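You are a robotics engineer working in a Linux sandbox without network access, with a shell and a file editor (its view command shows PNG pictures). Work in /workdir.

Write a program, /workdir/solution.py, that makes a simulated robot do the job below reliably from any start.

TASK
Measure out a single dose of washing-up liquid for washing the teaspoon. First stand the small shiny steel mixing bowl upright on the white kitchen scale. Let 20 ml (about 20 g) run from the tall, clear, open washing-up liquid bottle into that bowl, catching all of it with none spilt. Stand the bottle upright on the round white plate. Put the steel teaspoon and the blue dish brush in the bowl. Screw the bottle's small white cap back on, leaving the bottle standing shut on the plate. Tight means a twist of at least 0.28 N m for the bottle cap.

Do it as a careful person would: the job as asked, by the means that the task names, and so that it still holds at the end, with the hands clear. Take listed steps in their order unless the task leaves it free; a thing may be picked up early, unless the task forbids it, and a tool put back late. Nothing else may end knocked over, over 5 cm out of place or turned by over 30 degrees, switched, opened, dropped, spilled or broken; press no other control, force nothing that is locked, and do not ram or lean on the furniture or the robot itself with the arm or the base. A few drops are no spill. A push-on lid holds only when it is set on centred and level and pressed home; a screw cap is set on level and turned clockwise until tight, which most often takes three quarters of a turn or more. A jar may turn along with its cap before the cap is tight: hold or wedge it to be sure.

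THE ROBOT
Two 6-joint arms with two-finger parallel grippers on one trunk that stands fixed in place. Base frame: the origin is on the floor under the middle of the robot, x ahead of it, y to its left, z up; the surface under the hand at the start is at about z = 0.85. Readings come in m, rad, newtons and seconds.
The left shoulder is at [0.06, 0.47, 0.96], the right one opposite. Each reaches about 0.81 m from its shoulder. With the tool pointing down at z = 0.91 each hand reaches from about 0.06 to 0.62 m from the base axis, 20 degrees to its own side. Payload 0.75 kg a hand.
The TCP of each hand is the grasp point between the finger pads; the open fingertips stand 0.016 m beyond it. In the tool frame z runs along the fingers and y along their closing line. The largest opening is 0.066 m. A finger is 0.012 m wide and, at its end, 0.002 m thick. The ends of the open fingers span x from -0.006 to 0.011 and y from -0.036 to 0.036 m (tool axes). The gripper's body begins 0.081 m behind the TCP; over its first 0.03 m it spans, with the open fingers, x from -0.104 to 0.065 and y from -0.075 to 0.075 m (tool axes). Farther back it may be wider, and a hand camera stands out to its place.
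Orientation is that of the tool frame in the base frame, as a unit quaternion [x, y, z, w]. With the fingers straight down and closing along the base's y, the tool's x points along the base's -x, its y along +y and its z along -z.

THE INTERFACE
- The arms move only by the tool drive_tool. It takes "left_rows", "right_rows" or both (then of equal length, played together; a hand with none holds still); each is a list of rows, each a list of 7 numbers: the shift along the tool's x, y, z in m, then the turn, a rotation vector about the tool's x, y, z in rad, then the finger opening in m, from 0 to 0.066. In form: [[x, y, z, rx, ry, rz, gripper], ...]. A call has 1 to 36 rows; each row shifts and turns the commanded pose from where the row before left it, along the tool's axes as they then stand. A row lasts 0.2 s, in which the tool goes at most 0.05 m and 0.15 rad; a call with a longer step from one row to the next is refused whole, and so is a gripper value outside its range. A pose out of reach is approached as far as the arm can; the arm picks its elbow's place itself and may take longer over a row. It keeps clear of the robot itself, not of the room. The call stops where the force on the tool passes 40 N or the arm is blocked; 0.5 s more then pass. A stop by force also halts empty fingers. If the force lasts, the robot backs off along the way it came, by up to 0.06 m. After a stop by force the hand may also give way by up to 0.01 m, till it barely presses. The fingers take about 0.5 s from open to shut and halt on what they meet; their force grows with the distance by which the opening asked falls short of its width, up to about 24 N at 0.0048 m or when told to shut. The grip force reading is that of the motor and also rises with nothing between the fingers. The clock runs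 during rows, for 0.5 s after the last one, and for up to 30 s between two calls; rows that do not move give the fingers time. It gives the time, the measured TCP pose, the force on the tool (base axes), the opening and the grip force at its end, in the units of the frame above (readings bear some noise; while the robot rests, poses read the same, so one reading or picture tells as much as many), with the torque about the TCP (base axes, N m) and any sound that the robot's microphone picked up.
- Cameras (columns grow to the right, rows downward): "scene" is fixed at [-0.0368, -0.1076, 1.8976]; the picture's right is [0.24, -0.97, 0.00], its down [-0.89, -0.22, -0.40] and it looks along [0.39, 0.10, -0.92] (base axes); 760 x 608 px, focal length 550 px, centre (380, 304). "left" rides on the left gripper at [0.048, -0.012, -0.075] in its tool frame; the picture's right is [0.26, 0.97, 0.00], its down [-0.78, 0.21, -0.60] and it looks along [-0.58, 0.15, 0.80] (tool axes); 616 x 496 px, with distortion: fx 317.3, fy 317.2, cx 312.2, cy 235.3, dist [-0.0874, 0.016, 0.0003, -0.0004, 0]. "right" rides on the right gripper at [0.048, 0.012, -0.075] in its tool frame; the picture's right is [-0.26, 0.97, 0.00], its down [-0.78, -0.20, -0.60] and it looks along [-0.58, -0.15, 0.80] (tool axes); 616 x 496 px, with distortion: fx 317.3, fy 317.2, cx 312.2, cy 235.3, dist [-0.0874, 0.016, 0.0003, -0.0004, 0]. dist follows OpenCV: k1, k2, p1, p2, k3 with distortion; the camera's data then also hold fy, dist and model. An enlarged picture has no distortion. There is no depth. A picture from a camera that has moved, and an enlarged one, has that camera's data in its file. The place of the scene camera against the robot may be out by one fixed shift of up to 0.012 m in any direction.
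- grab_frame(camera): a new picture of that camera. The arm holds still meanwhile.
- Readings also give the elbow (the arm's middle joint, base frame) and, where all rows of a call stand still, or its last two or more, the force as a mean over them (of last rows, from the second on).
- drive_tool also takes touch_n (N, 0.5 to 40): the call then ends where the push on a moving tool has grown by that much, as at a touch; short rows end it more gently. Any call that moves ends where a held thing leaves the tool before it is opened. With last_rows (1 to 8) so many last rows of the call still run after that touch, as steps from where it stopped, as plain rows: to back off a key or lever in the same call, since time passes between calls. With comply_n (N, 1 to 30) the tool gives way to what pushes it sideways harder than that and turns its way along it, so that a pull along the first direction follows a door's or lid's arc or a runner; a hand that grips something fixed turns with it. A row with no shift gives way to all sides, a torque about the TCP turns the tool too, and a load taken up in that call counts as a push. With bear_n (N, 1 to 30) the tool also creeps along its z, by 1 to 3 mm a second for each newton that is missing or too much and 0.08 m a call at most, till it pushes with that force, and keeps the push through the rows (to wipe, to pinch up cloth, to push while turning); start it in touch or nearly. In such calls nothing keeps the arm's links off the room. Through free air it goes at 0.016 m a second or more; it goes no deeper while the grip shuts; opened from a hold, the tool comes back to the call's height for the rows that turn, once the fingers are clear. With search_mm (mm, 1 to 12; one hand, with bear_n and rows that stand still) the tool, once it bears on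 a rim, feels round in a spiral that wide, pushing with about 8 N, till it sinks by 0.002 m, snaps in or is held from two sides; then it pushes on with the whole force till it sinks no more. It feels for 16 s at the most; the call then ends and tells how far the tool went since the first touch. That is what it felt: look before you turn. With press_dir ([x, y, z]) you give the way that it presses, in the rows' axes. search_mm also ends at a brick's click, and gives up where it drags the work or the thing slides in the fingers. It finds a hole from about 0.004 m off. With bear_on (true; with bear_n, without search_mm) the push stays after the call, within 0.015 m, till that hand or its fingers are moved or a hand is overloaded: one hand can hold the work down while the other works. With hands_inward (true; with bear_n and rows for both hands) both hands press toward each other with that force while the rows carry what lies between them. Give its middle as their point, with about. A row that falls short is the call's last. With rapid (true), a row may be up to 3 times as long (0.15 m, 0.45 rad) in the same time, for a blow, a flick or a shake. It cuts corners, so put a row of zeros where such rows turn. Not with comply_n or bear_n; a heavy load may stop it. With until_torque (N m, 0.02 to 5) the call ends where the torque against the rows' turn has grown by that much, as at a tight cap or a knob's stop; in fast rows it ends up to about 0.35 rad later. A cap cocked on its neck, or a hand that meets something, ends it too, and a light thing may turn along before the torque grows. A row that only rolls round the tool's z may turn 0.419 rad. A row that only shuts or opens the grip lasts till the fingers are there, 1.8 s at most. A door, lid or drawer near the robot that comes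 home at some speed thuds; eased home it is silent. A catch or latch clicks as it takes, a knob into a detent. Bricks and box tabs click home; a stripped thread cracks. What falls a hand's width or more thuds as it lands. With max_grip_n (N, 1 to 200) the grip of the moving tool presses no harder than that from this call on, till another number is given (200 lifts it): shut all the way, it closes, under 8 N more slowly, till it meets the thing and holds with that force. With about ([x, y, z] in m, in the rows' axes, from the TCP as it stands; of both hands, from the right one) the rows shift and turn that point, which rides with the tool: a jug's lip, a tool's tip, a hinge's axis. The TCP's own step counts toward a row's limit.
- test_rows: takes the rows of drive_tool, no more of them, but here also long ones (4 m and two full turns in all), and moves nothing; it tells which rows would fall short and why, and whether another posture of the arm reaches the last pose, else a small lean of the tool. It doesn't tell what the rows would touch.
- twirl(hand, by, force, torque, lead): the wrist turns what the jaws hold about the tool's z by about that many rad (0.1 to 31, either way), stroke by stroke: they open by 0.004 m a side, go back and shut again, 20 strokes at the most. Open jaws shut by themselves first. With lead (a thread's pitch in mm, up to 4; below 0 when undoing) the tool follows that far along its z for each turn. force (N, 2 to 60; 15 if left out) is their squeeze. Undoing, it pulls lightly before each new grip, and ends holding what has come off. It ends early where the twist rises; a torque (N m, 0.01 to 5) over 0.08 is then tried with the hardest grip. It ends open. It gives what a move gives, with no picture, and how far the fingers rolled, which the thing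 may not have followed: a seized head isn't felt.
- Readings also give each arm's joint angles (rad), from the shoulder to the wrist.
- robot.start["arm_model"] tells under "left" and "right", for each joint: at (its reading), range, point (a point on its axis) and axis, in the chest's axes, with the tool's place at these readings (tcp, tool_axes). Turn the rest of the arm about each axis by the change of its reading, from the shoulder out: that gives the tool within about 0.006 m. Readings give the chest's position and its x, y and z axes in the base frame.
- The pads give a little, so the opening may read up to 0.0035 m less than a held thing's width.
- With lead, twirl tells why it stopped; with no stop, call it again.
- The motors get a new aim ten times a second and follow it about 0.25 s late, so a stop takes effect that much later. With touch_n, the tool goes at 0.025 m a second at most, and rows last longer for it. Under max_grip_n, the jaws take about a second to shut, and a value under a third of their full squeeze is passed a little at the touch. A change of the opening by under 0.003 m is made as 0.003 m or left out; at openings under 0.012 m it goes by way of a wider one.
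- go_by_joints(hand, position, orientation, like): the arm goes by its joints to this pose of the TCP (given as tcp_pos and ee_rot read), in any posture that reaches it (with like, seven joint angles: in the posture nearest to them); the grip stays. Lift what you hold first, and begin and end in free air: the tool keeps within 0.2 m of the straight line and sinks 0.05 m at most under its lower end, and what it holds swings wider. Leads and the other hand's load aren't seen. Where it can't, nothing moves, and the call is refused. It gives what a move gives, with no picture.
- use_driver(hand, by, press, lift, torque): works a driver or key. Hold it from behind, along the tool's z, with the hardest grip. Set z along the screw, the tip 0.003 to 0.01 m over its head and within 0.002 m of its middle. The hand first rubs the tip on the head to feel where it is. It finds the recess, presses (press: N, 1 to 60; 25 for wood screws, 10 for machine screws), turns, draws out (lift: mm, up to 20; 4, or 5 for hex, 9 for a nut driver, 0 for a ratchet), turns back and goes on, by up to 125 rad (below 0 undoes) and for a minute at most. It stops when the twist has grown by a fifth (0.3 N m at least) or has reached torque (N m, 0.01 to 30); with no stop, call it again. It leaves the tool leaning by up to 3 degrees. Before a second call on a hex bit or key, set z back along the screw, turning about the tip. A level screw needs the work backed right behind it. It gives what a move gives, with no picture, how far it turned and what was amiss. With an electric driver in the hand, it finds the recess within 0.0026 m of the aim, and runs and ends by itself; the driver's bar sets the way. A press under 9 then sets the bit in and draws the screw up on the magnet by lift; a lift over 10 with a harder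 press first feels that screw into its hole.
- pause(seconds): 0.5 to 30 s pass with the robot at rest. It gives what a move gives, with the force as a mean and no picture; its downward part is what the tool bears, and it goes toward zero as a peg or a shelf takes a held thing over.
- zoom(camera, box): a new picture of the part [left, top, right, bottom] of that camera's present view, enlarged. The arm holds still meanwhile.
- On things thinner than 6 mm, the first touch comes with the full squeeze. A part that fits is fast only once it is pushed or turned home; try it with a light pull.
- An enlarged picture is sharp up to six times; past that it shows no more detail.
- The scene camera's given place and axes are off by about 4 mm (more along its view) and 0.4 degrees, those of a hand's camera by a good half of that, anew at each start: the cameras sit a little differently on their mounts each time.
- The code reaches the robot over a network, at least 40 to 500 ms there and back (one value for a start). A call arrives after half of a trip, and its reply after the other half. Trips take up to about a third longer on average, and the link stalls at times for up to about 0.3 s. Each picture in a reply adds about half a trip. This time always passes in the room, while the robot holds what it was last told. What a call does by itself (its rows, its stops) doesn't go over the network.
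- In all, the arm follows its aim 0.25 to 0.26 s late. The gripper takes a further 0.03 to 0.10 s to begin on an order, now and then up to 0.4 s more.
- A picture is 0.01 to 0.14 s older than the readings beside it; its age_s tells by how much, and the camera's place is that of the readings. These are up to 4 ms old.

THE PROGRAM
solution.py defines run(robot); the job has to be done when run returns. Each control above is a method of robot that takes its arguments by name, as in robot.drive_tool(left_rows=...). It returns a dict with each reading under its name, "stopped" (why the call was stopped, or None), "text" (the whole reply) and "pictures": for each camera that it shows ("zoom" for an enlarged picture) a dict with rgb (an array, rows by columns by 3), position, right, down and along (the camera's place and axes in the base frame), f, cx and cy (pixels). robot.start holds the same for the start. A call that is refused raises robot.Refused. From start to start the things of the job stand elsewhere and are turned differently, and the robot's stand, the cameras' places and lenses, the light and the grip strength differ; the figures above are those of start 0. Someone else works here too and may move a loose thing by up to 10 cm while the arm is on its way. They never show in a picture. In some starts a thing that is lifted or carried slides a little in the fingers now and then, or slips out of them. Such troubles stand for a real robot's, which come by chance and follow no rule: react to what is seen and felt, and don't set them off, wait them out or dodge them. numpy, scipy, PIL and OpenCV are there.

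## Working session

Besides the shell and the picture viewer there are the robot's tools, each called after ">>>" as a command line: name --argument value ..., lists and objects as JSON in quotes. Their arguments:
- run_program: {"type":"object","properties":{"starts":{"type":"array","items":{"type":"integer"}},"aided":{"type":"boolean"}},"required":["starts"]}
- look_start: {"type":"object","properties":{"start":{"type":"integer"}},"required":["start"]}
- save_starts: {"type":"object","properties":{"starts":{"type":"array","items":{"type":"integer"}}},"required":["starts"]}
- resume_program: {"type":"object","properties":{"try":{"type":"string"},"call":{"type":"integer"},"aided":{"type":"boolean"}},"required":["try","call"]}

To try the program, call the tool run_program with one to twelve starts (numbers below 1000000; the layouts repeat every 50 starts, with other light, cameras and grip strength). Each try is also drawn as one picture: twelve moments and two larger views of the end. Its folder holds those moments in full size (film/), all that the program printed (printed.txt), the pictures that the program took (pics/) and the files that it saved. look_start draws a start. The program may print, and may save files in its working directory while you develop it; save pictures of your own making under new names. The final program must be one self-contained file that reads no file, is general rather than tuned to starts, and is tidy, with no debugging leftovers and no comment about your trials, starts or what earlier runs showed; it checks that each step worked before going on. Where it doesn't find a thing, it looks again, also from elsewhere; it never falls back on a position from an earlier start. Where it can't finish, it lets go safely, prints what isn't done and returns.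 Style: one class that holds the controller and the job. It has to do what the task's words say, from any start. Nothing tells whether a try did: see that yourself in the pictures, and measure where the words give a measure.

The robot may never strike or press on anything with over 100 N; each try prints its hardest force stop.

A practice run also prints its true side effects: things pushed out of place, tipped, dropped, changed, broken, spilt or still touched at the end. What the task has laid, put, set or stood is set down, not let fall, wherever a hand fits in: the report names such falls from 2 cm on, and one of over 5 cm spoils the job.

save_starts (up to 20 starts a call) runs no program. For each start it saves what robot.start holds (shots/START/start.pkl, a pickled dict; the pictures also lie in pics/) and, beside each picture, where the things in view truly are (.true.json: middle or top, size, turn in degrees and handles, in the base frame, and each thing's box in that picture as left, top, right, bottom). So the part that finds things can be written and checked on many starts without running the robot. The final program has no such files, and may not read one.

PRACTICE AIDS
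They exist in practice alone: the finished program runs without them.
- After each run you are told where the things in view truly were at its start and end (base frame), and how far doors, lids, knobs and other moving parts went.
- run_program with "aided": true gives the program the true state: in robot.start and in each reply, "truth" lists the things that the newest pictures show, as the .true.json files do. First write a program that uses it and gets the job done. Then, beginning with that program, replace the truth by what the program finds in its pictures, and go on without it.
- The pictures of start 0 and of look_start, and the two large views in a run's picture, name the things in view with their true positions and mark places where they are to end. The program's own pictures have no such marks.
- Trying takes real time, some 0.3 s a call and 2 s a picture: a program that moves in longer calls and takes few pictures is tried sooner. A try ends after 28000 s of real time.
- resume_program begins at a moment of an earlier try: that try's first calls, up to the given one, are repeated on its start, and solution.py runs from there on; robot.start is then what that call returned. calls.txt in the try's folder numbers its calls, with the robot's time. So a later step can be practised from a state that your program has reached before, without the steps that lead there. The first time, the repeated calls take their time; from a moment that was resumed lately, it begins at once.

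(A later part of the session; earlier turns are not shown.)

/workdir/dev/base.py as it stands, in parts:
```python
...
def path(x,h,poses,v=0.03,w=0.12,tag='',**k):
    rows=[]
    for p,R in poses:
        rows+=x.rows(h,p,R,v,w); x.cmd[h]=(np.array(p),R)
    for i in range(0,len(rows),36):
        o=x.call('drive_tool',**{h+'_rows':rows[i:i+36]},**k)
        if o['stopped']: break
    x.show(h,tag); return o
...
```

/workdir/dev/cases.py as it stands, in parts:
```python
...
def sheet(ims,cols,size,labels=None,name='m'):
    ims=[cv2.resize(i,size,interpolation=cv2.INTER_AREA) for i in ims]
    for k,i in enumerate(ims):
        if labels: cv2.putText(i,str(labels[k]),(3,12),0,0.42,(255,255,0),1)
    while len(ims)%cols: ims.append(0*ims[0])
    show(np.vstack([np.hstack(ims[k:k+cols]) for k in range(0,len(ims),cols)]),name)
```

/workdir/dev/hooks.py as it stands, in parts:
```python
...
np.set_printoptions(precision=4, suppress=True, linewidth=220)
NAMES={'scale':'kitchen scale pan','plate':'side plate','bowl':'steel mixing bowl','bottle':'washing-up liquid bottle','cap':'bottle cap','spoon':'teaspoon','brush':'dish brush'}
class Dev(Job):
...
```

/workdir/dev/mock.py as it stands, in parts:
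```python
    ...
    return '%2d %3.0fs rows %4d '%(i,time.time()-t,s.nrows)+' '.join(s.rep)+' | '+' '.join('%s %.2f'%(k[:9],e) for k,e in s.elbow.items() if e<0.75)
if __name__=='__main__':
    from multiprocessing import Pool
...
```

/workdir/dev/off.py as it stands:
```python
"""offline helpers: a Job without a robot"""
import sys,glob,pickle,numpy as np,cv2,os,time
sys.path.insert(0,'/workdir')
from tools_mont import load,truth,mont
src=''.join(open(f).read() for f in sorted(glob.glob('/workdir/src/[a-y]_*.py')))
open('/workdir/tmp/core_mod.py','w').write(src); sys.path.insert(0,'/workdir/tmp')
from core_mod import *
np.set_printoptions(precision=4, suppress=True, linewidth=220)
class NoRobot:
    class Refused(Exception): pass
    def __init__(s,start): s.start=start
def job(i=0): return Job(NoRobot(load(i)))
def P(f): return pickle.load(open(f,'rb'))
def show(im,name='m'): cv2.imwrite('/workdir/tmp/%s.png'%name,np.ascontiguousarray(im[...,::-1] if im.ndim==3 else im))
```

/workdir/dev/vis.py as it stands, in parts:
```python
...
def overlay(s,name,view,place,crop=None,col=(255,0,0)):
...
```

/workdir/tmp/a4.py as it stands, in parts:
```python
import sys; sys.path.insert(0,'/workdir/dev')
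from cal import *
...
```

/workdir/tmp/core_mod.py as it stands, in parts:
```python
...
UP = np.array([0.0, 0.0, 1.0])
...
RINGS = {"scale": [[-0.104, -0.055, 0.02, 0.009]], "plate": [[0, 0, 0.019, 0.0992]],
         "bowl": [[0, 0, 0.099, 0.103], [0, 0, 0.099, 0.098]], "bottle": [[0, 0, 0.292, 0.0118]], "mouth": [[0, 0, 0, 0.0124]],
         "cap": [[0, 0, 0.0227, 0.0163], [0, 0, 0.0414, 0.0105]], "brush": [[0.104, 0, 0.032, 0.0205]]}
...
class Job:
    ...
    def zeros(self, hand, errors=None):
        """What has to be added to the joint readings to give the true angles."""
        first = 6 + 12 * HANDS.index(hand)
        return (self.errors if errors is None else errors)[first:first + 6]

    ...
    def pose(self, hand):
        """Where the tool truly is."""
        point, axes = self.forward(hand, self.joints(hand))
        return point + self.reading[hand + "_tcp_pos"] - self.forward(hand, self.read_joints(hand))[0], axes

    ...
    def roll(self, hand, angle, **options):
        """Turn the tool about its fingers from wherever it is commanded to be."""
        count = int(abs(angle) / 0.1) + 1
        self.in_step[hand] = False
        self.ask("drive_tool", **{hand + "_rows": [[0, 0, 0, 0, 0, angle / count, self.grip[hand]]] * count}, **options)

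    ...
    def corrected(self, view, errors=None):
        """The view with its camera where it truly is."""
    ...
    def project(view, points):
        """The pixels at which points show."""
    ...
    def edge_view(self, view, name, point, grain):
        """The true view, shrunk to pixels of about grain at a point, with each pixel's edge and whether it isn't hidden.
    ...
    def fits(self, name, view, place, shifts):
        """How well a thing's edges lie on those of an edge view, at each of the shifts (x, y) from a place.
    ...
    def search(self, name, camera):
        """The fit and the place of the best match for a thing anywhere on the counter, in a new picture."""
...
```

```bash
cd /workdir; cat > tmp/t7.py <<'E'
import sys,re; sys.path.insert(0,'/workdir/dev')
from off import *
for s in (28,0,18,25,8,1,13,19,32,67):
    log=open('runs/021_start%d/log.txt'%s).read()
    part=log[log.index('STEP shut_bottle'):]
    c0=int(re.search(r'\[(\d+) [^\]]*\]   fingers 0 l',part).group(1)); c1=int(re.search(r'\[(\d+) [^\]]*\] REGRIP',part).group(1))
    print(s,c0,c1)
    for f in sorted(glob.glob('runs/021_start%d/v*.pkl'%s)):
        n=int(os.path.basename(f)[1:4])
        if c0-1<=n<=c1:
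            d=P(f); t=d['truth'].get('washing-up liquid bottle'); r=d['reading']
            if n<c0+5 or t: print('  ',n,'%.1f'%r['time_s'],r['left_tcp_pos'],np.array(r['left_joint angles'])[[0,1,3,4,5,6]],t and (t['centre'],t['tilt']))
E
./py tmp/t7.py | awk '!seen[$3 $4 $5]++' | cut -c1-150 | head -70
```

```text
28 292 334
   293 435.3 [0.3847, -0.2303, 0.9885] [ 1.169  1.012  0.85   0.379 -0.346 -0.316] ([0.387, -0.244, 1.004], 1)
   296 441.1 [0.3842, -0.2304, 0.9911] [ 1.169  1.011  0.85   0.379 -0.347 -0.316] ([0.386, -0.244, 1.007], 1)
   310 460.1 [0.3834, -0.2304, 0.9978] [ 1.171  1.002  0.848  0.379 -0.349 -0.314] ([0.385, -0.244, 1.014], 1)
   313 462.1 [0.3835, -0.2304, 0.9985] [ 1.171  1.002  0.846  0.379 -0.349 -0.314] ([0.385, -0.244, 1.014], 1)
   317 464.4 [0.3835, -0.2304, 0.999] [ 1.171  1.002  0.846  0.379 -0.349 -0.314] ([0.385, -0.244, 1.015], 1)
0 303 341
   304 499.8 [0.3612, -0.2443, 0.9866] [ 1.141  1.023  0.813 -0.431 -0.29   0.466] ([0.336, -0.266, 1.003], 0)
   307 506.2 [0.3618, -0.244, 0.9884] [ 1.14   1.021  0.812 -0.431 -0.288  0.466] ([0.336, -0.266, 1.005], 0)
   321 526.9 [0.3618, -0.2437, 0.9927] [ 1.14   1.016  0.813 -0.431 -0.288  0.466] ([0.337, -0.266, 1.01], 1)
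   324 529.5 [0.3622, -0.2438, 0.993] [ 1.14   1.014  0.813 -0.431 -0.288  0.466] ([0.337, -0.266, 1.01], 1)
   328 532.4 [0.3622, -0.2437, 0.9935] [ 1.14   1.014  0.813 -0.431 -0.288  0.466] ([0.337, -0.266, 1.01], 1)
18 303 371
   304 495.0 [0.365, -0.2357, 0.9756] [ 1.175  0.995  0.894  0.162 -0.3   -0.166] ([0.376, -0.225, 1.003], 0)
   307 501.1 [0.3651, -0.2359, 0.9756] [ 1.175  0.997  0.89   0.164 -0.298 -0.169] ([0.376, -0.225, 1.003], 0)
   317 518.0 [0.3652, -0.2362, 0.9755] [ 1.175  0.998  0.888  0.164 -0.298 -0.171] ([0.376, -0.225, 1.003], 0)
   324 523.4 [0.3649, -0.2362, 0.9754] [ 1.175  0.998  0.888  0.164 -0.3   -0.173] ([0.376, -0.225, 1.003], 0)
   345 548.0 [0.3646, -0.2367, 0.9754] [ 1.175  1.     0.887  0.154 -0.3   -0.164] ([0.375, -0.226, 1.003], 0)
25 539 565
   540 1052.1 [0.3178, -0.2577, 0.9871] [ 1.203  1.016  0.85  -0.325 -0.346  0.248] ([0.345, -0.265, 1.003], 0)
   543 1059.1 [0.3177, -0.258, 0.9871] [ 1.203  1.018  0.848 -0.325 -0.346  0.248] ([0.345, -0.266, 1.003], 0)
   550 1075.4 [0.3176, -0.2584, 0.9869] [ 1.203  1.019  0.845 -0.323 -0.347  0.248] ([0.344, -0.266, 1.003], 0)
   557 1082.7 [0.3175, -0.2585, 0.9869] [ 1.203  1.019  0.845 -0.323 -0.349  0.248] ([0.344, -0.266, 1.003], 0)
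8 327 360
   328 456.8 [0.314, -0.1904, 0.9799] [ 1.176  0.768  1.342 -0.187 -0.546  0.105] ([0.317, -0.188, 1.003], 0)
   331 463.4 [0.3142, -0.191, 0.9799] [ 1.176  0.77   1.339 -0.185 -0.546  0.106] ([0.317, -0.188, 1.003], 0)
   341 479.0 [0.3142, -0.1919, 0.9799] [ 1.176  0.773  1.335 -0.185 -0.546  0.106] ([0.317, -0.189, 1.003], 0)
   344 481.2 [0.3141, -0.192, 0.9799] [ 1.178  0.773  1.335 -0.185 -0.546  0.106] ([0.317, -0.189, 1.003], 0)
1 273 310
   274 399.5 [0.3775, -0.2444, 0.9803] [ 1.141  1.066  0.754 -0.157 -0.262  0.182] ([0.385, -0.258, 1.003], 0)
   277 405.2 [0.3774, -0.2446, 0.9803] [ 1.143  1.07   0.75  -0.155 -0.26   0.18 ] ([0.385, -0.259, 1.003], 0)
   291 423.7 [0.3772, -0.2452, 0.9802] [ 1.143  1.073  0.745 -0.155 -0.262  0.18 ] ([0.385, -0.259, 1.003], 0)
   294 425.8 [0.3772, -0.2452, 0.9801] [ 1.143  1.073  0.744 -0.155 -0.262  0.18 ] ([0.385, -0.259, 1.003], 0)
13 317 357
   318 524.6 [0.3808, -0.2323, 0.9813] [ 1.203  1.031  0.819  0.7   -0.367 -0.588] ([0.387, -0.25, 1.003], 1)
   321 530.6 [0.3809, -0.2325, 0.9813] [ 1.203  1.033  0.817  0.7   -0.368 -0.59 ] ([0.387, -0.25, 1.003], 1)
   335 551.3 [0.3816, -0.2325, 0.9814] [ 1.203  1.035  0.813  0.7   -0.368 -0.59 ] ([0.388, -0.251, 1.003], 1)
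   338 553.6 [0.3816, -0.2325, 0.9813] [ 1.203  1.035  0.813  0.7   -0.368 -0.59 ] ([0.388, -0.25, 1.003], 1)
   342 556.5 [0.3817, -0.2325, 0.9813] [ 1.203  1.037  0.813  0.7   -0.368 -0.59 ] ([0.388, -0.251, 1.003], 1)
19 387 425
   388 704.0 [0.3423, -0.2486, 0.9716] [ 1.138  1.035  0.82  -0.747 -0.337  0.672] ([0.35, -0.257, 1.003], 1)
   391 710.5 [0.3421, -0.249, 0.9716] [ 1.14   1.037  0.817 -0.745 -0.335  0.67 ] ([0.35, -0.257, 1.003], 1)
   405 733.2 [0.3422, -0.2497, 0.9715] [ 1.14   1.04   0.812 -0.744 -0.335  0.67 ] ([0.35, -0.257, 1.003], 1)
   408 736.0 [0.3421, -0.2497, 0.9715] [ 1.14   1.04   0.812 -0.744 -0.335  0.67 ] ([0.35, -0.257, 1.003], 1)
32 321 354
   322 531.1 [0.3318, -0.2612, 0.9793] [ 1.178  1.063  0.754 -0.553 -0.279  0.473] ([0.352, -0.266, 1.003], 1)
   325 537.0 [0.3318, -0.2617, 0.979] [ 1.178  1.065  0.75  -0.546 -0.279  0.468] ([0.352, -0.267, 1.003], 1)
   333 551.6 [0.3316, -0.262, 0.9789] [ 1.178  1.068  0.749 -0.545 -0.281  0.466] ([0.352, -0.267, 1.003], 1)
   336 553.8 [0.3315, -0.262, 0.9789] [ 1.178  1.068  0.749 -0.545 -0.281  0.466] ([0.352, -0.267, 1.003], 1)
67 294 336
   295 472.3 [0.3552, -0.2452, 0.9725] [ 1.161  1.019  0.84  -0.284 -0.257  0.403] ([0.335, -0.259, 1.003], 1)
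   298 478.6 [0.3554, -0.2456, 0.9726] [ 1.161  1.023  0.834 -0.286 -0.255  0.407] ([0.335, -0.259, 1.003], 1)
   312 499.6 [0.3554, -0.2459, 0.9727] [ 1.161  1.026  0.829 -0.286 -0.255  0.407] ([0.335, -0.26, 1.003], 1)
```

```bash
cd /workdir; sed -n '/STEP shut_bottle/,$p' runs/021_start18/log.txt | awk '/\[353 /{f=1} f' | sed -e 's/ r[0-9]*\]/]/; s/ q \[.*F \[/ F [/; s/ T \[.*gap/ gap/; s/drive //' | cut -c1-150 | head -32; grep -h "call drive" runs/021_start{0,18,25}/log.txt | cut -c1-330; for s in 0 1 8 13 18 19 25 32 67; do echo -n "$s: "; grep "ROLL\|REGRIP" runs/021_start$s/log.txt | sed -e 's/.*REGRIP/|/; s/.*q6 \([-0-9.]*\) Tz \([-0-9.]*\).*/\2/' | tr '\n' ' '; echo; done
```

```text
[353 553.6] MOUTH rough [ 0.3806 -0.2298  1.149 ] standing [ 0.3768 -0.2308  0.856  -1.1001] found [ 0.3768 -0.2309  1.149 ] off [ 0.8 -4.9]  v353_rig
[353 553.6]    TRUTH [('bottle', [[0.376, -0.226, 1.003], -62.0, 0], True), ('cap', [[0.354, -0.219, 1.186], 96.0, 13], True)]
[354 555.4]   3 r p [ 0.3788 -0.2288  1.1824] err [-0.2  1.3 -2.1] [-0.2  0.5 -0.2] F [-17.3, -12.6, -17.1] gap 0.0314 23
[355 556.5]   2 r p [ 0.3796 -0.2306  1.1754] err [ 0.6 -0.5 -1.1] [-0.2  0.4 -0.1] F [18.4, 16.5, 17.7] gap 0.0314 23
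[356 557.4]   1 r p [ 0.379  -0.231   1.1779] err [-0.4 -1.2  1.6] [ 0.3 -0.3  0.2] F [-0.7, -1.5, -8.1] gap 0.0314 23
[357 558.3]   1 r p [ 0.3802 -0.2297  1.1765] err [0.6 0.3 0.8] [ 0.2 -0.3  0.3] F [18.8, 13.3, 17.3] gap 0.0314 23
[358 559.1]   1 r p [ 0.3791 -0.2297  1.1759] err [-0.2 -0.  -0.1] [ 0.1 -0.  -0.1] F [14.5, 9.0, 10.2] gap 0.0314 23
[359 560.0]   1 r p [ 0.3773 -0.2309  1.1806] err [-1.7 -0.8  4.1] [ 0.2 -0.3 -0.1] F [-12.7, -8.5, -17.5] gap 0.0314 23
[360 560.9]   1 r p [ 0.3791 -0.2308  1.1769] err [ 0.3 -0.9  0.5] [ 0.1 -0.1 -0.1] F [11.2, 10.3, 14.5] gap 0.0314 24
[361 561.9]   1 r p [ 0.3786 -0.2315  1.1744] err [-1.2 -0.7  0.3] [-0.1  0.1  0.4] F [18.8, 15.0, 17.9] gap 0.0314 23
[362 562.8]   1 r p [ 0.3788 -0.2315  1.1721] err [-0.9 -0.8  0.8] [-0.1 -0.1  0.3] F [19.8, 13.4, 17.9] gap 0.0314 23
[363 563.8]   1 r p [ 0.3794 -0.231   1.1695] err [-0.2 -0.4  1. ] [-0.1 -0.   0.3] F [18.6, 14.3, 18.1] gap 0.0314 23
[364 564.6]   1 r p [ 0.3793 -0.2309  1.1665] err [-0.2 -0.3  0.8] [-0.  -0.1  0.3] F [19.1, 14.6, 17.1] gap 0.0314 23
[365 565.5]   1 r p [ 0.3788 -0.2313  1.1644] err [-0.6 -0.8  1.4] [-0.  -0.1  0.4] F [18.8, 15.3, 17.4] gap 0.0314 24
[366 566.4]   1 r p [ 0.3784 -0.2311  1.1617] err [-1.  -0.7  1.5] [ 0.1 -0.3  0.4] F [19.0, 15.5, 16.1] gap 0.0314 24
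[367 567.2]   1 r p [ 0.378  -0.2316  1.1591] err [-1.3 -1.3  1.8] [ 0.1 -0.3  0.4] F [18.7, 15.1, 16.3] gap 0.0314 23
[368 568.1]   1 r p [ 0.3781 -0.2313  1.1566] err [-1.1 -0.9  2. ] [ 0.  -0.2  0.4] F [18.4, 13.6, 16.2] gap 0.0314 22
[369 569.0]   1 r p [ 0.3775 -0.2317  1.1548] err [-1.7 -1.4  3. ] [ 0.2 -0.2  0.4] F [17.9, 14.4, 16.6] gap 0.0314 23
[370 569.9]   1 r p [ 0.3767 -0.232   1.1548] err [-2.5 -1.8  5.8] [ 0.6 -0.7  0.4] F [16.5, 13.9, 17.7] gap 0.0314 23
[371 570.7]   1 r p [ 0.3761 -0.2323  1.1547] err [-3.  -2.2  8.4] [ 0.8 -1.1  0.4] F [16.7, 13.0, 20.2] gap 0.0314 23
[371 570.7] REGRIP
[373 573.3]   fingers 0.0474 r p [ 0.3759 -0.2324  1.1548]  F [-3.3, -2.9, -4.5] gap 0.0473 0
[374 574.2]   1 r p [ 0.3759 -0.2324  1.1549] err [ 0.2 -0.6  0.1] [-0.  -0.   0.3] F [-1.3, -0.2, -1.9] gap 0.0473 0
[375 575.1]   1 r p [ 0.376  -0.2344  1.1503] err [ 1.8 -1.6 -0.7] [-0.1  0.1 -0.2] F [-5.4, -2.5, -1.3] gap 0.0473 0
[376 575.9]   1 r p [ 0.376  -0.2336  1.1494] err [ 1.2 -1.  -1.3] [-0.2  0.2 -0.2] F [-13.2, -10.3, -13.6] gap 0.0473 0
[377 576.8]   1 r p [ 0.3752 -0.2331  1.1493] err [ 0.2 -0.3 -0.7] [-0.3  0.2 -0.1] F [1.6, -0.9, -5.5] gap 0.0473 0
[378 577.9]   1 r p [ 0.3744 -0.2326  1.152 ] err [-1.   0.   0.9] [ 0.2 -0.1 -0.2] F [3.1, 1.9, -5.2] gap 0.0473 0
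[379 578.8]   1 r p [ 0.3746 -0.2327  1.1525] err [-0.  -0.1  1.4] [ 0.1 -0.1  0.1] F [15.0, 11.1, 12.4] gap 0.0473 0
[380 579.6]   1 r p [ 0.3746 -0.2327  1.1515] err [-0.  -0.1  0.7] [ 0.2 -0.2  0.1] F [10.8, 7.8, 7.5] gap 0.0473 0
[381 580.9]   fingers 0 r p [ 0.3739 -0.2328  1.1516]  F [6.2, 4.0, 0.5] gap 0.0315 23
[382 581.8]   1 r p [ 0.3718 -0.2338  1.1516] err [-2.5 -1.   6.6] [ 0.6 -0.7  0. ] F [14.6, 13.8, 20.2] gap 0.0315 23
[383 583.0] ROLL 0.20 q6 -2.65 Tz 0.02 left 0.04 p [ 0.3707 -0.234   1.1515] gap 0.0315
[341 549.6 r1654]    call drive_tool {'bear_n': 8, 'search_mm': 6} stopped: stopped in row 1 (right hand): it sank and bears again, or is held from two sides; the commanded pos | the right tool went since the first touch: [-0.0019, -0.0012, -0.0063]
[341 544.5 r1625]    call drive_tool {'bear_n': 8, 'search_mm': 6} stopped: stopped in row 1 (right hand): the force on the tool passed its limit at 40 N (the readings are from | the right tool went since the first touch: [0.0003, -0.0003, -0.0035] ; stops so far: 1, the hardest at 40 N
[565 1099.0 r3626]    call drive_tool {'bear_n': 8, 'search_mm': 6} stopped: stopped in row 1 (right hand): it sank and bears again, or is held from two sides; the commanded pos | the right tool went since the first touch: [0.0002, 0.0016, -0.0162]
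0: 0.03 | 0.04 0.12 0.01 0.02 0.05 0.09 0.09 0.11 0.08 0.10 0.10 0.08 0.10 0.08 0.03 0.01 0.00 0.01 0.11 0.09 0.03 0.06 0.27 0.25 0.37 0.42 0.54 0.52 0.61 
1: | 0.08 0.09 0.11 0.16 0.12 0.10 0.10 0.12 0.11 0.15 0.10 0.01 0.04 0.06 0.11 0.10 0.09 0.06 0.07 0.06 0.02 0.27 0.34 0.41 0.52 0.61 
8: | 0.05 0.08 0.12 0.05 0.06 0.06 0.05 0.03 0.04 0.05 0.02 0.06 0.04 0.06 0.01 0.06 0.07 0.07 0.08 0.07 0.07 0.33 0.29 0.48 0.49 0.53 0.64 
13: | 0.05 0.06 0.10 0.06 0.08 0.15 0.09 0.10 0.09 0.11 0.14 0.13 0.14 0.09 0.05 -0.01 0.09 0.09 0.09 0.10 0.11 0.29 0.44 0.47 0.45 0.38 0.51 0.60 
18: 0.02 | 0.02 0.08 0.03 0.08 0.04 0.11 0.10 0.07 0.10 0.10 0.10 0.11 0.11 0.07 0.14 0.07 0.08 0.08 0.07 0.12 0.10 0.31 0.37 0.48 0.56 0.64 
19: | 0.07 0.04 0.05 0.09 0.06 0.09 0.08 0.05 0.02 0.05 0.05 0.02 0.05 0.08 0.03 0.04 0.02 0.00 0.06 0.03 0.06 0.32 0.39 0.41 0.45 0.57 
25: 0.05 | 0.03 0.05 0.07 0.03 0.03 0.03 0.11 0.11 0.08 0.10 0.04 0.08 0.01 0.00 0.05 0.05 0.06 0.06 0.02 0.01 0.12 0.28 0.36 0.45 0.47 0.49 0.61 
32: | 0.02 0.05 0.07 0.08 0.14 0.11 0.12 0.05 0.06 0.04 0.07 0.04 0.07 0.09 0.07 0.01 0.06 0.11 0.07 0.09 0.09 0.31 0.38 0.46 0.51 0.59 
67: | 0.09 0.10 0.11 0.06 0.09 0.08 0.10 0.06 0.06 0.05 0.07 0.05 0.06 0.13 0.10 0.10 0.04 0.09 0.05 0.12 0.04 0.28 0.33 0.45 0.49 0.59 
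```

```bash
cd /workdir; cat dev/vis.py; cat mo.py; cat dev/x8.py; cat dev/cases.py | head -60
```

```text
from dev.cases import *
def overlay(s,name,view,place,crop=None,col=(255,0,0)):
    v=s.corrected(view); T=s.about_z(place[3]); p,_=s.edges(name,(v['position']-place[:3])@T); px=s.project(v,place[:3]+p@T.T)
    im=view['rgb'].copy(); H,W=im.shape[:2]; k=np.unique(np.rint(px/7)@[1,1e4],return_index=True)[1]; px=px[k]
    if crop:
        ok=s.inside(v,px); lo=(px[ok].min(0)); hi=px[ok].max(0); c=(lo+hi)/2; h=(hi-lo).max()/2*1.15+4; z=crop/(2*h)
        M=np.array([[z,0,crop/2-z*c[0]],[0,z,crop/2-z*c[1]]]); im=cv2.warpAffine(im,M,(crop,crop),flags=cv2.INTER_CUBIC); px=px*z+M[:,2]
    for u in px:
        if np.abs(u).max()<5000: cv2.circle(im,tuple(np.rint(u*8).astype(int)),8,col,-1,cv2.LINE_AA,3)
    return im
def refit(s,name,view,near,reach=0.015,swing=0.3,grains=(0.0015,0.0006),expected=None):
    for g in grains:
        ev=s.edge_view(view,name,near[:3]+FRAMES[name][0]*UP,g)
        f,near=s.match(name,ev,near,reach,swing,g*0.8,expected); reach=g*1.5; swing=1.5*g/max(FRAMES[name][2],1e-3)
    return f,near
#!/usr/bin/env python3
import sys, cv2, numpy as np, os
cols=int(sys.argv[1]); sc=float(sys.argv[2]); ims=[]
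for f in sys.argv[3:]:
    im=cv2.imread(f); im=cv2.resize(im,None,fx=sc,fy=sc,interpolation=cv2.INTER_AREA if sc<1 else cv2.INTER_CUBIC)
    cv2.putText(im,os.path.basename(f)[:-4],(4,14),0,0.5,(0,255,255),1); ims.append(im)
h=max(i.shape[0] for i in ims); w=max(i.shape[1] for i in ims); rows=(len(ims)+cols-1)//cols
M=np.zeros((rows*h,cols*w,3),np.uint8)
for k,im in enumerate(ims): M[k//cols*h:k//cols*h+im.shape[0],k%cols*w:k%cols*w+im.shape[1]]=im
cv2.imwrite('/workdir/tmp/m.png',M)
def run(robot):
    Dev(robot).do()
from dev.off import *
def cases(pat='runs/01[7-9]*'):
    out=[]
    for d in sorted(glob.glob('/workdir/'+pat)):
        if not os.path.exists(d+'/cases.pkl'): continue
        f=open(d+'/cases.pkl','rb')
        while 1:
            try: c=pickle.load(f); c['dir']=d; c['run']=os.path.basename(d); c['cam']=c['file'][5:-4]; out.append(c)
            except EOFError: break
    return out
_J={}
def setup(c):
    """a job in the state of a case, and the case's view"""
    D=P(c['dir']+'/'+c['file']); 
    if 'j' not in _J: _J['j']=job(0)
    s=_J['j']; s.errors=D['errors']; s.found=D['found']; s.reading=dict(s.reading,**D['reading']); s.held=c.get('held',{}); s.D=D
    return s,D['view']
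def sheet(ims,cols,size,labels=None,name='m'):
    ims=[cv2.resize(i,size,interpolation=cv2.INTER_AREA) for i in ims]
    for k,i in enumerate(ims):
        if labels: cv2.putText(i,str(labels[k]),(3,12),0,0.42,(255,255,0),1)
    while len(ims)%cols: ims.append(0*ims[0])
    show(np.vstack([np.hstack(ims[k:k+cols]) for k in range(0,len(ims),cols)]),name)
```

```bash
cd /workdir; cat > dev/rv.py <<'E'
"""views saved by the Dev hooks"""
from dev.vis import *
import re
def state(f):
    D=P(f)
    if 'j' not in _JJ: _JJ['j']=job(0)
    s=_JJ['j']; s.errors=D['errors']; s.found=dict(D['found']); s.obstacles=dict(D['obstacles']); s.reading=dict(s.reading,**D['reading']); s.held=dict(D['held']); s.load=dict(D['load']); s.grip=dict(D['grip']); s.D=D
    return s,D['view']
_JJ={}
def nums(t): return np.array([float(x) for x in t.split()])
def mouths(pat):
    for d in sorted(glob.glob('/workdir/runs/'+pat)):
        log=open(d+'/log.txt').read()
        caps=re.findall(r'HELDCAP \[([^\]]*)\] planned \[([^\]]*)\].* (v\d+_right.pkl)',log)
        for m,c in zip(re.finditer(r'MOUTH rough \[([^\]]*)\] standing \[([^\]]*)\] found \[([^\]]*)\].* v(\d+)_right',log),caps):
            n=int(m.group(4))
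            yield dict(d=d,name=os.path.basename(d),rough=nums(m.group(1)),standing=nums(m.group(2)),found=nums(m.group(3)),files=[d+'/v%03d_right.pkl'%k for k in(n-4,n)],cap=nums(c[0]),planned=nums(c[1]),capfile=d+'/'+c[2])
E
cat > tmp/t8.py <<'E'
from dev.rv import *
ims=[];labs=[]
for m in mouths('021*'):
    for f in m['files']:
        s,v=state(f); ims.append(overlay(s,'mouth',v,np.r_[m['found'],0],crop=None)); labs.append(m['name'][4:])
        px=s.project(s.corrected(v),m['found']).astype(int); ims[-1]=np.pad(ims[-1],((200,200),(200,200),(0,0)))[px[1]+200-140:px[1]+200+140,px[0]+200-140:px[0]+200+140]
sheet(ims,6,(260,260),labs)
E
./py tmp/t8.py
```

```text
(no output)
```

View /workdir/tmp/m.png

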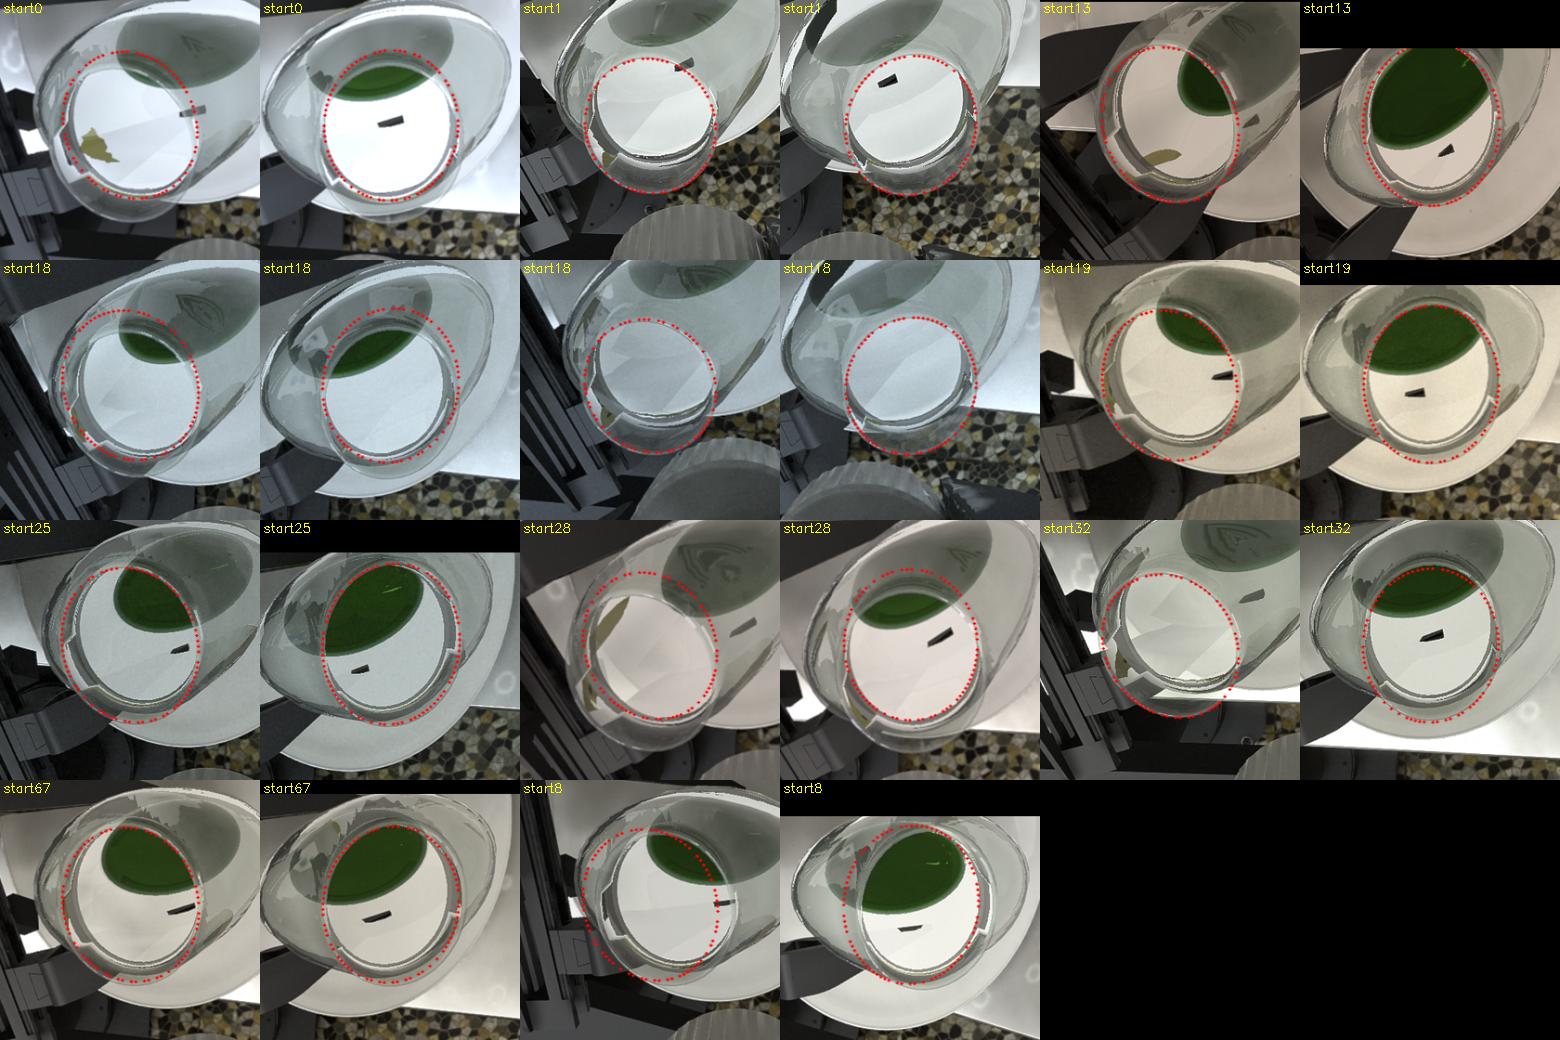

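```bash
cd /workdir; cat > tmp/t9.py <<'E'
from dev.rv import *
import core_mod
M=list(mouths('021*'))
good=[m for k,m in enumerate(M) if m['name'][9:] in('1','13','19','25','32','67') or (m['name'][9:]=='18' and m['files'][0][-13:-10]=='349')]
print(len(good))
rs=np.arange(0.009,0.0165,0.0003); zs=np.arange(0.003,-0.03,-0.001)
tot=np.zeros((len(zs),len(rs),2))
a=np.linspace(0,2*np.pi,120,endpoint=False)
for m in good:
    for f in m['files']:
        s,v=state(f); ev=s.edge_view(v,'mouth',m['found']+0.01*UP,0.0005)
        away=m['found']-ev['position']; away=np.arctan2(away[1],away[0])
        for i,z in enumerate(zs):
            for j,r in enumerate(rs):
                p=m['found']+np.c_[r*np.cos(a+away),r*np.sin(a+away),z+0*a]; px=s.project(ev,p); t=np.roll(px,-1,0)-np.roll(px,1,0)
                ang=2*np.arctan2(t[:,0],-t[:,1]); e=cv2.remap(ev['edges'],px[None].astype(np.float32),None,cv2.INTER_LINEAR)[0]
                g=e[:,0]*np.cos(ang)+e[:,1]*np.sin(ang); far=np.cos(a)>0
                tot[i,j]+=[g[far].mean(),g[~far].mean()]
tot/=2*len(good)
for k in (0,1):
    print('far' if k==0 else 'near'); print('     ',' '.join('%3d'%round(r*1e4) for r in rs))
    for z,row in zip(zs,tot[...,k]): print('%4d '%round(z*1e3),' '.join('%3d'%round(x*100) for x in row))
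E
./py tmp/t9.py
```

```text
7
far
       90  93  96  99 102 105 108 111 114 117 120 123 126 129 132 135 138 141 144 147 150 153 156 159 162 165
   3   29  30  30  30  30  30  32  35  38  39  37  31  24  16  10   6   4   3   4   5   6   6   7   7   8   8
   2   30  30  31  31  30  29  29  31  35  38  39  37  31  23  16  10   6   4   3   4   5   6   7   7   7   8
   1   32  32  32  32  31  30  28  28  30  34  38  39  37  31  23  15   9   6   4   3   4   5   6   7   7   7
   0   34  34  33  33  33  31  29  27  27  30  34  37  38  36  30  22  15   9   5   4   3   4   5   6   7   7
  -1   35  36  35  35  35  33  31  28  26  27  30  33  37  37  35  29  22  15   9   5   3   3   4   5   6   7
  -2   36  37  37  36  36  36  34  30  27  26  27  30  33  36  36  34  28  21  15   9   5   4   3   4   5   6
  -3   35  38  39  38  38  38  36  33  29  26  25  27  29  32  35  35  32  27  21  15  10   6   4   4   4   5
  -4   32  37  40  41  40  39  39  37  32  28  25  25  27  29  32  33  33  30  26  20  15  10   6   4   4   4
  -5   29  35  40  42  42  41  40  39  36  31  27  25  25  27  29  31  32  31  29  25  20  15  10   7   5   4
  -6   26  31  37  41  43  43  42  41  39  35  30  26  25  26  27  29  30  30  29  27  23  19  15  11   7   5
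  -7   23  27  34  39  43  45  44  43  42  39  34  29  26  25  26  27  28  29  29  27  25  22  19  15  11   8
  -8   21  25  30  36  41  45  46  45  44  42  38  33  28  26  26  26  27  27  27  27  26  24  21  18  15  12
  -9   19  23  27  33  38  43  46  46  46  45  42  37  32  28  26  26  26  27  27  26  25  24  22  20  18  15
 -10   18  21  25  30  35  41  44  46  47  47  45  41  36  31  28  27  26  26  26  26  25  24  22  21  19  17
 -11   17  20  23  27  33  38  42  45  47  47  47  44  40  34  30  28  27  27  26  26  25  24  22  21  20  18
 -12   15  18  21  25  30  36  41  44  46  47  47  46  43  38  33  30  29  28  27  26  25  24  22  21  20  19
 -13   12  16  19  23  28  34  39  43  45  46  47  47  45  42  37  33  31  29  28  27  26  24  23  21  20  18
 -14    9  13  17  21  26  31  37  42  44  46  47  47  46  44  40  36  33  31  30  28  27  25  23  22  20  18
 -15    6   9  13  18  23  28  35  40  44  45  46  46  47  45  42  39  36  33  32  30  29  26  24  23  21  19
 -16    3   6  10  14  19  25  32  38  43  46  46  46  46  45  44  41  38  35  34  32  31  29  26  24  22  20
 -17    1   3   6  10  15  21  28  35  41  45  47  47  46  45  44  42  39  37  35  34  33  31  28  26  23  21
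 -18    1   1   3   6  11  17  24  32  39  44  47  48  47  45  44  42  40  38  37  36  35  33  31  28  25  22
 -19    0   1   1   3   7  12  19  27  35  42  46  48  48  46  44  42  41  39  38  37  36  35  33  31  28  25
 -20    0   0   1   2   4   8  14  22  31  39  45  48  49  48  46  43  41  39  38  37  37  36  35  33  31  27
 -21    1   0   0   1   2   4   9  16  25  34  42  47  49  49  47  45  42  39  37  37  37  37  37  36  33  30
 -22    1   0   0   0   1   2   5  11  19  28  38  45  48  50  49  47  44  40  37  36  36  37  37  37  35  33
 -23    1   0   0   0   0   1   3   7  13  22  32  41  47  49  50  49  46  42  39  36  36  36  37  38  37  35
 -24    0   0   0   0   0   0   1   4   9  16  26  35  43  48  50  50  48  45  41  37  35  35  36  37  38  37
 -25    0   0   0   0   0   0   1   2   6  11  20  29  38  45  49  50  49  47  43  39  36  34  35  36  38  38
 -26    0   0   0   0   0   0   0   1   3   8  14  23  32  40  46  49  50  49  46  41  37  35  34  35  37  38
 -27    0   0   0   0   0   0   0   1   2   5  10  18  27  35  42  47  49  50  48  44  40  36  34  34  35  37
 -28    0   0   0   0   0   0   0   0   1   3   7  13  21  30  37  43  47  49  49  47  43  38  35  33  34  36
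 -29    0   0   0   0   0   0   0   0   1   2   5  10  17  24  32  39  44  47  49  48  45  41  37  34  33  34
near
       90  93  96  99 102 105 108 111 114 117 120 123 126 129 132 135 138 141 144 147 150 153 156 159 162 165
   3   -1   0   1   2   4   6   7   9  10  14  18  21  21  18  15  13  11   8   6   5   3   2   1   2   2   2
   2   -1   0   0   2   4   6   8   9  11  15  20  22  22  18  15  13  11   8   6   5   3   2   2   2   2   2
   1   -2  -1   0   1   3   6   8   9  12  16  21  23  22  19  15  13  11   8   7   5   4   2   2   2   3   2
   0   -2  -2  -1   1   3   6   8  10  13  18  22  24  23  19  15  13  11   8   7   6   4   2   2   2   3   3
  -1   -3  -2  -1   1   3   5   8  10  14  19  23  25  23  19  15  12  10   9   7   6   4   3   2   2   3   3
  -2   -3  -2  -1   0   3   5   8  11  15  20  24  26  24  19  15  12  10   9   8   6   5   3   2   2   3   3
  -3   -3  -3  -2   0   3   5   8  11  16  20  24  26  24  20  15  12  10   9   8   7   5   4   3   3   3   3
  -4   -3  -3  -2   0   2   5   8  12  16  21  25  26  24  20  15  12  10   9   8   7   6   4   3   3   3   3
  -5   -3  -3  -2   0   2   5   8  12  17  21  25  26  24  20  15  11  10   9   8   7   6   4   3   3   3   4
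  -6   -3  -3  -2  -1   2   5   9  13  17  21  25  26  24  20  15  11  10   9   8   7   6   5   4   3   3   4
  -7   -3  -3  -2  -1   1   5   9  13  17  22  25  26  24  20  15  11  10   9   8   7   6   5   4   3   4   4
  -8   -3  -3  -2  -1   1   5   9  13  17  21  25  26  25  20  15  11  10   9   8   7   6   5   4   4   4   4
  -9   -3  -3  -2  -1   1   5   9  12  17  21  25  26  25  20  15  11   9   8   8   7   6   5   4   4   4   4
 -10   -3  -3  -2  -1   2   5   8  12  16  21  24  26  25  20  15  12   9   8   7   7   7   6   4   4   4   4
 -11   -3  -3  -2  -1   2   5   8  11  16  20  24  26  25  21  16  12   9   8   7   7   7   6   5   4   4   4
 -12   -3  -3  -2   0   2   5   8  11  15  19  23  25  25  21  16  12  10   8   7   7   7   6   5   4   4   5
 -13   -3  -2  -1   0   2   4   7  10  14  19  23  25  25  21  16  12  10   8   7   6   6   6   5   4   4   5
 -14   -3  -2  -1   0   2   4   7  10  14  18  22  24  24  21  17  13  10   8   6   6   6   6   5   4   4   5
 -15   -2  -2  -1   0   2   4   7   9  13  17  21  24  24  22  17  13  10   8   6   6   6   6   5   5   4   5
 -16   -2  -2  -1   1   2   4   6   9  12  16  20  23  24  22  18  14  10   8   6   6   6   6   5   5   4   5
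 -17   -2  -2  -1   1   2   4   6   8  11  15  19  22  23  21  18  14  10   8   6   5   5   5   5   5   4   5
 -18   -2  -1   0   1   2   4   6   8  11  14  18  21  22  21  18  14  11   8   6   5   5   5   5   5   4   5
 -19   -2  -1   0   1   2   4   6   8  10  14  17  20  22  21  19  15  11   8   6   5   5   5   5   5   4   5
 -20   -2  -1   0   1   2   4   5   7  10  13  16  19  21  21  19  15  11   8   6   5   5   5   5   5   4   4
 -21   -2  -1   0   1   3   4   5   7   9  12  16  19  20  20  19  15  12   8   6   6   5   4   4   4   4   4
 -22   -2  -1   0   1   3   4   5   7   9  11  15  18  20  20  19  16  12   9   7   6   5   4   4   4   4   4
 -23   -2  -1   0   1   3   4   5   6   8  11  14  17  19  19  18  16  12   9   7   6   5   4   4   4   4   4
 -24   -2  -1   0   1   3   4   5   6   8  10  13  16  18  19  18  16  12   9   7   6   5   4   4   4   4   4
 -25   -2  -1   0   2   3   4   5   6   8   9  12  15  17  18  18  15  12   9   7   6   5   4   4   4   4   4
 -26   -2  -1   0   2   3   4   4   6   7   9  12  14  16  18  17  15  12  10   8   6   5   4   4   3   4   4
 -27   -2  -1   0   2   3   4   4   5   7   9  11  13  16  17  17  15  12  10   8   7   5   4   4   3   3   4
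 -28   -2  -1   0   2   3   3   4   5   7   8  10  13  15  16  16  15  13  10   8   7   6   5   4   3   3   4
 -29   -2  -1   0   2   3   3   4   5   6   8  10  12  14  15  16  15  13  10   8   7   6   5   4   3   3   4
```

```bash
cd /workdir; cat > tmp/t9.py <<'E'
from dev.rv import *
import core_mod
from scipy.ndimage import maximum_filter
M=list(mouths('021*'))
ticks=np.arange(-0.009,0.0091,0.0003); shifts=np.stack(np.meshgrid(ticks,ticks),-1).reshape(-1,2)
def est(m,rings,grain,dz=0,prior=0):
    core_mod.RINGS['mouth']=rings; tot=-prior*np.log1p((shifts**2).sum(1)/0.004**2); rough=m['rough']+dz*UP
    for f in m['files']:
        s,v=state(f); s.shapes={}
        tot=tot+s.fits('mouth',s.edge_view(v,'mouth',rough+0.01*UP,grain),np.r_[rough,0],shifts)/2
    T=tot.reshape(len(ticks),-1); pk=np.nonzero((maximum_filter(T,5)==T).ravel())[0]; pk=pk[np.argsort(-tot[pk])]
    second=[k for k in pk[1:] if np.linalg.norm(shifts[k]-shifts[pk[0]])>0.0015][0]
    return rough+[*shifts[pk[0]],0],tot[pk[0]],tot[second]
if __name__=='__main__':
  for lab,rings,g in (('top',[[0,0,0,0.0124]],0.0005),('both',[[0,0,0,0.0124],[0,0,-0.019,0.0124]],0.0005),('both',[[0,0,0,0.0124],[0,0,-0.019,0.0124]],0.0003),('both17',[[0,0,0,0.0124],[0,0,-0.017,0.0122]],0.0004),('low',[[0,0,-0.019,0.0124]],0.0004)):
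    print(lab,g)
    for m in M:
        dz={'0':0.008,'28':0.012}.get(m['name'][9:],0)
        p,a,b=est(m,rings,g,dz); print('  %8s'%m['name'][4:],((p-m['found'])[:2]*1e3).round(1),'%.2f %.2f'%(a,a-b),end=';' if M.index(m)%4!=3 else '\n') if 0 else None
        print('  %s:(%.1f,%.1f) %.2f+%.2f'%(m['name'][9:],*((p-m['found'])[:2]*1e3),a,a-b),end='')
    print()
E
./py tmp/t9.py
```

```text
top 0.0005
  0:(-1.9,0.5) 0.34+0.04  1:(-0.1,-0.1) 0.43+0.12  13:(-0.1,-0.1) 0.36+0.02  18:(0.2,-0.4) 0.37+0.03  18:(-0.1,-0.1) 0.41+0.05  19:(-0.1,-0.1) 0.40+0.04  25:(-0.1,-0.1) 0.41+0.03  28:(-2.8,-0.4) 0.42+0.10  32:(0.2,-0.1) 0.42+0.08  67:(2.0,0.5) 0.39+0.00  8:(-0.1,-2.2) 0.39+0.01
both 0.0005
  0:(-1.6,0.2) 0.40+0.18  1:(0.2,-0.1) 0.49+0.30  13:(-0.1,-0.4) 0.40+0.22  18:(-2.8,-0.4) 0.47+0.16  18:(-0.1,0.2) 0.44+0.20  19:(0.5,0.2) 0.44+0.17  25:(-0.1,-0.1) 0.48+0.19  28:(-2.5,-0.4) 0.42+0.19  32:(0.2,-0.4) 0.43+0.24  67:(-0.1,-0.4) 0.46+0.18  8:(0.2,-2.8) 0.46+0.18
both 0.0003
  0:(-1.9,0.2) 0.48+0.25  1:(-0.1,-0.1) 0.53+0.34  13:(0.8,-0.1) 0.42+0.23  18:(-3.1,-0.4) 0.48+0.20  18:(-0.4,0.2) 0.46+0.25  19:(-0.1,-0.4) 0.48+0.20  25:(-0.1,-0.4) 0.49+0.18  28:(-2.5,-0.7) 0.48+0.25  32:(0.2,-0.4) 0.48+0.26  67:(-0.4,-1.0) 0.43+0.14  8:(0.2,-3.1) 0.47+0.19
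both17 0.0004
  0:(-1.9,-0.1) 0.41+0.17  1:(0.2,-0.1) 0.49+0.31  13:(0.8,-0.4) 0.40+0.22  18:(-2.5,-0.4) 0.47+0.18  18:(-0.4,0.2) 0.44+0.21  19:(0.8,0.2) 0.44+0.14  25:(0.2,-0.1) 0.48+0.18  28:(-2.5,-0.4) 0.44+0.22  32:(0.2,-0.4) 0.44+0.24  67:(0.2,-0.4) 0.47+0.20  8:(0.5,-2.8) 0.46+0.17
low 0.0004
  0:(-1.3,0.2) 0.51+0.03  1:(0.2,-0.1) 0.49+0.09  13:(0.8,-0.1) 0.48+0.17  18:(-2.8,-0.1) 0.58+0.08  18:(0.5,0.5) 0.47+0.00  19:(0.5,-0.1) 0.53+0.22  25:(0.2,-0.4) 0.59+0.21  28:(-1.6,-0.7) 0.47+0.08  32:(1.1,0.2) 0.48+0.14  67:(-0.1,-1.0) 0.49+0.08  8:(0.5,-3.1) 0.61+0.25
```

```bash
cd /workdir; cat > tmp/t8.py <<'E'
from dev.rv import *
ims=[];labs=[]
for m in list(mouths('021*')):
    if m['name'][9:] not in('1','8','67','25'): continue
    s,v=state(m['capfile']); p,R=s.pose('right')
    for o in (m['cap'],np.r_[m['planned'][0],0,m['planned'][2]]):
        im=overlay(s,'cap',v,np.r_[p+R@o,0]); px=s.project(s.corrected(v),p).astype(int); im=im[px[1]-100:px[1]+100,px[0]-100:px[0]+100]
        ims.append(cv2.resize(im,None,fx=2,fy=2,interpolation=cv2.INTER_CUBIC)); labs.append(m['name'][4:]+str(o))
sheet(ims,4,(390,390),labs)
E
./py tmp/t8.py
```

```text
(no output)
```

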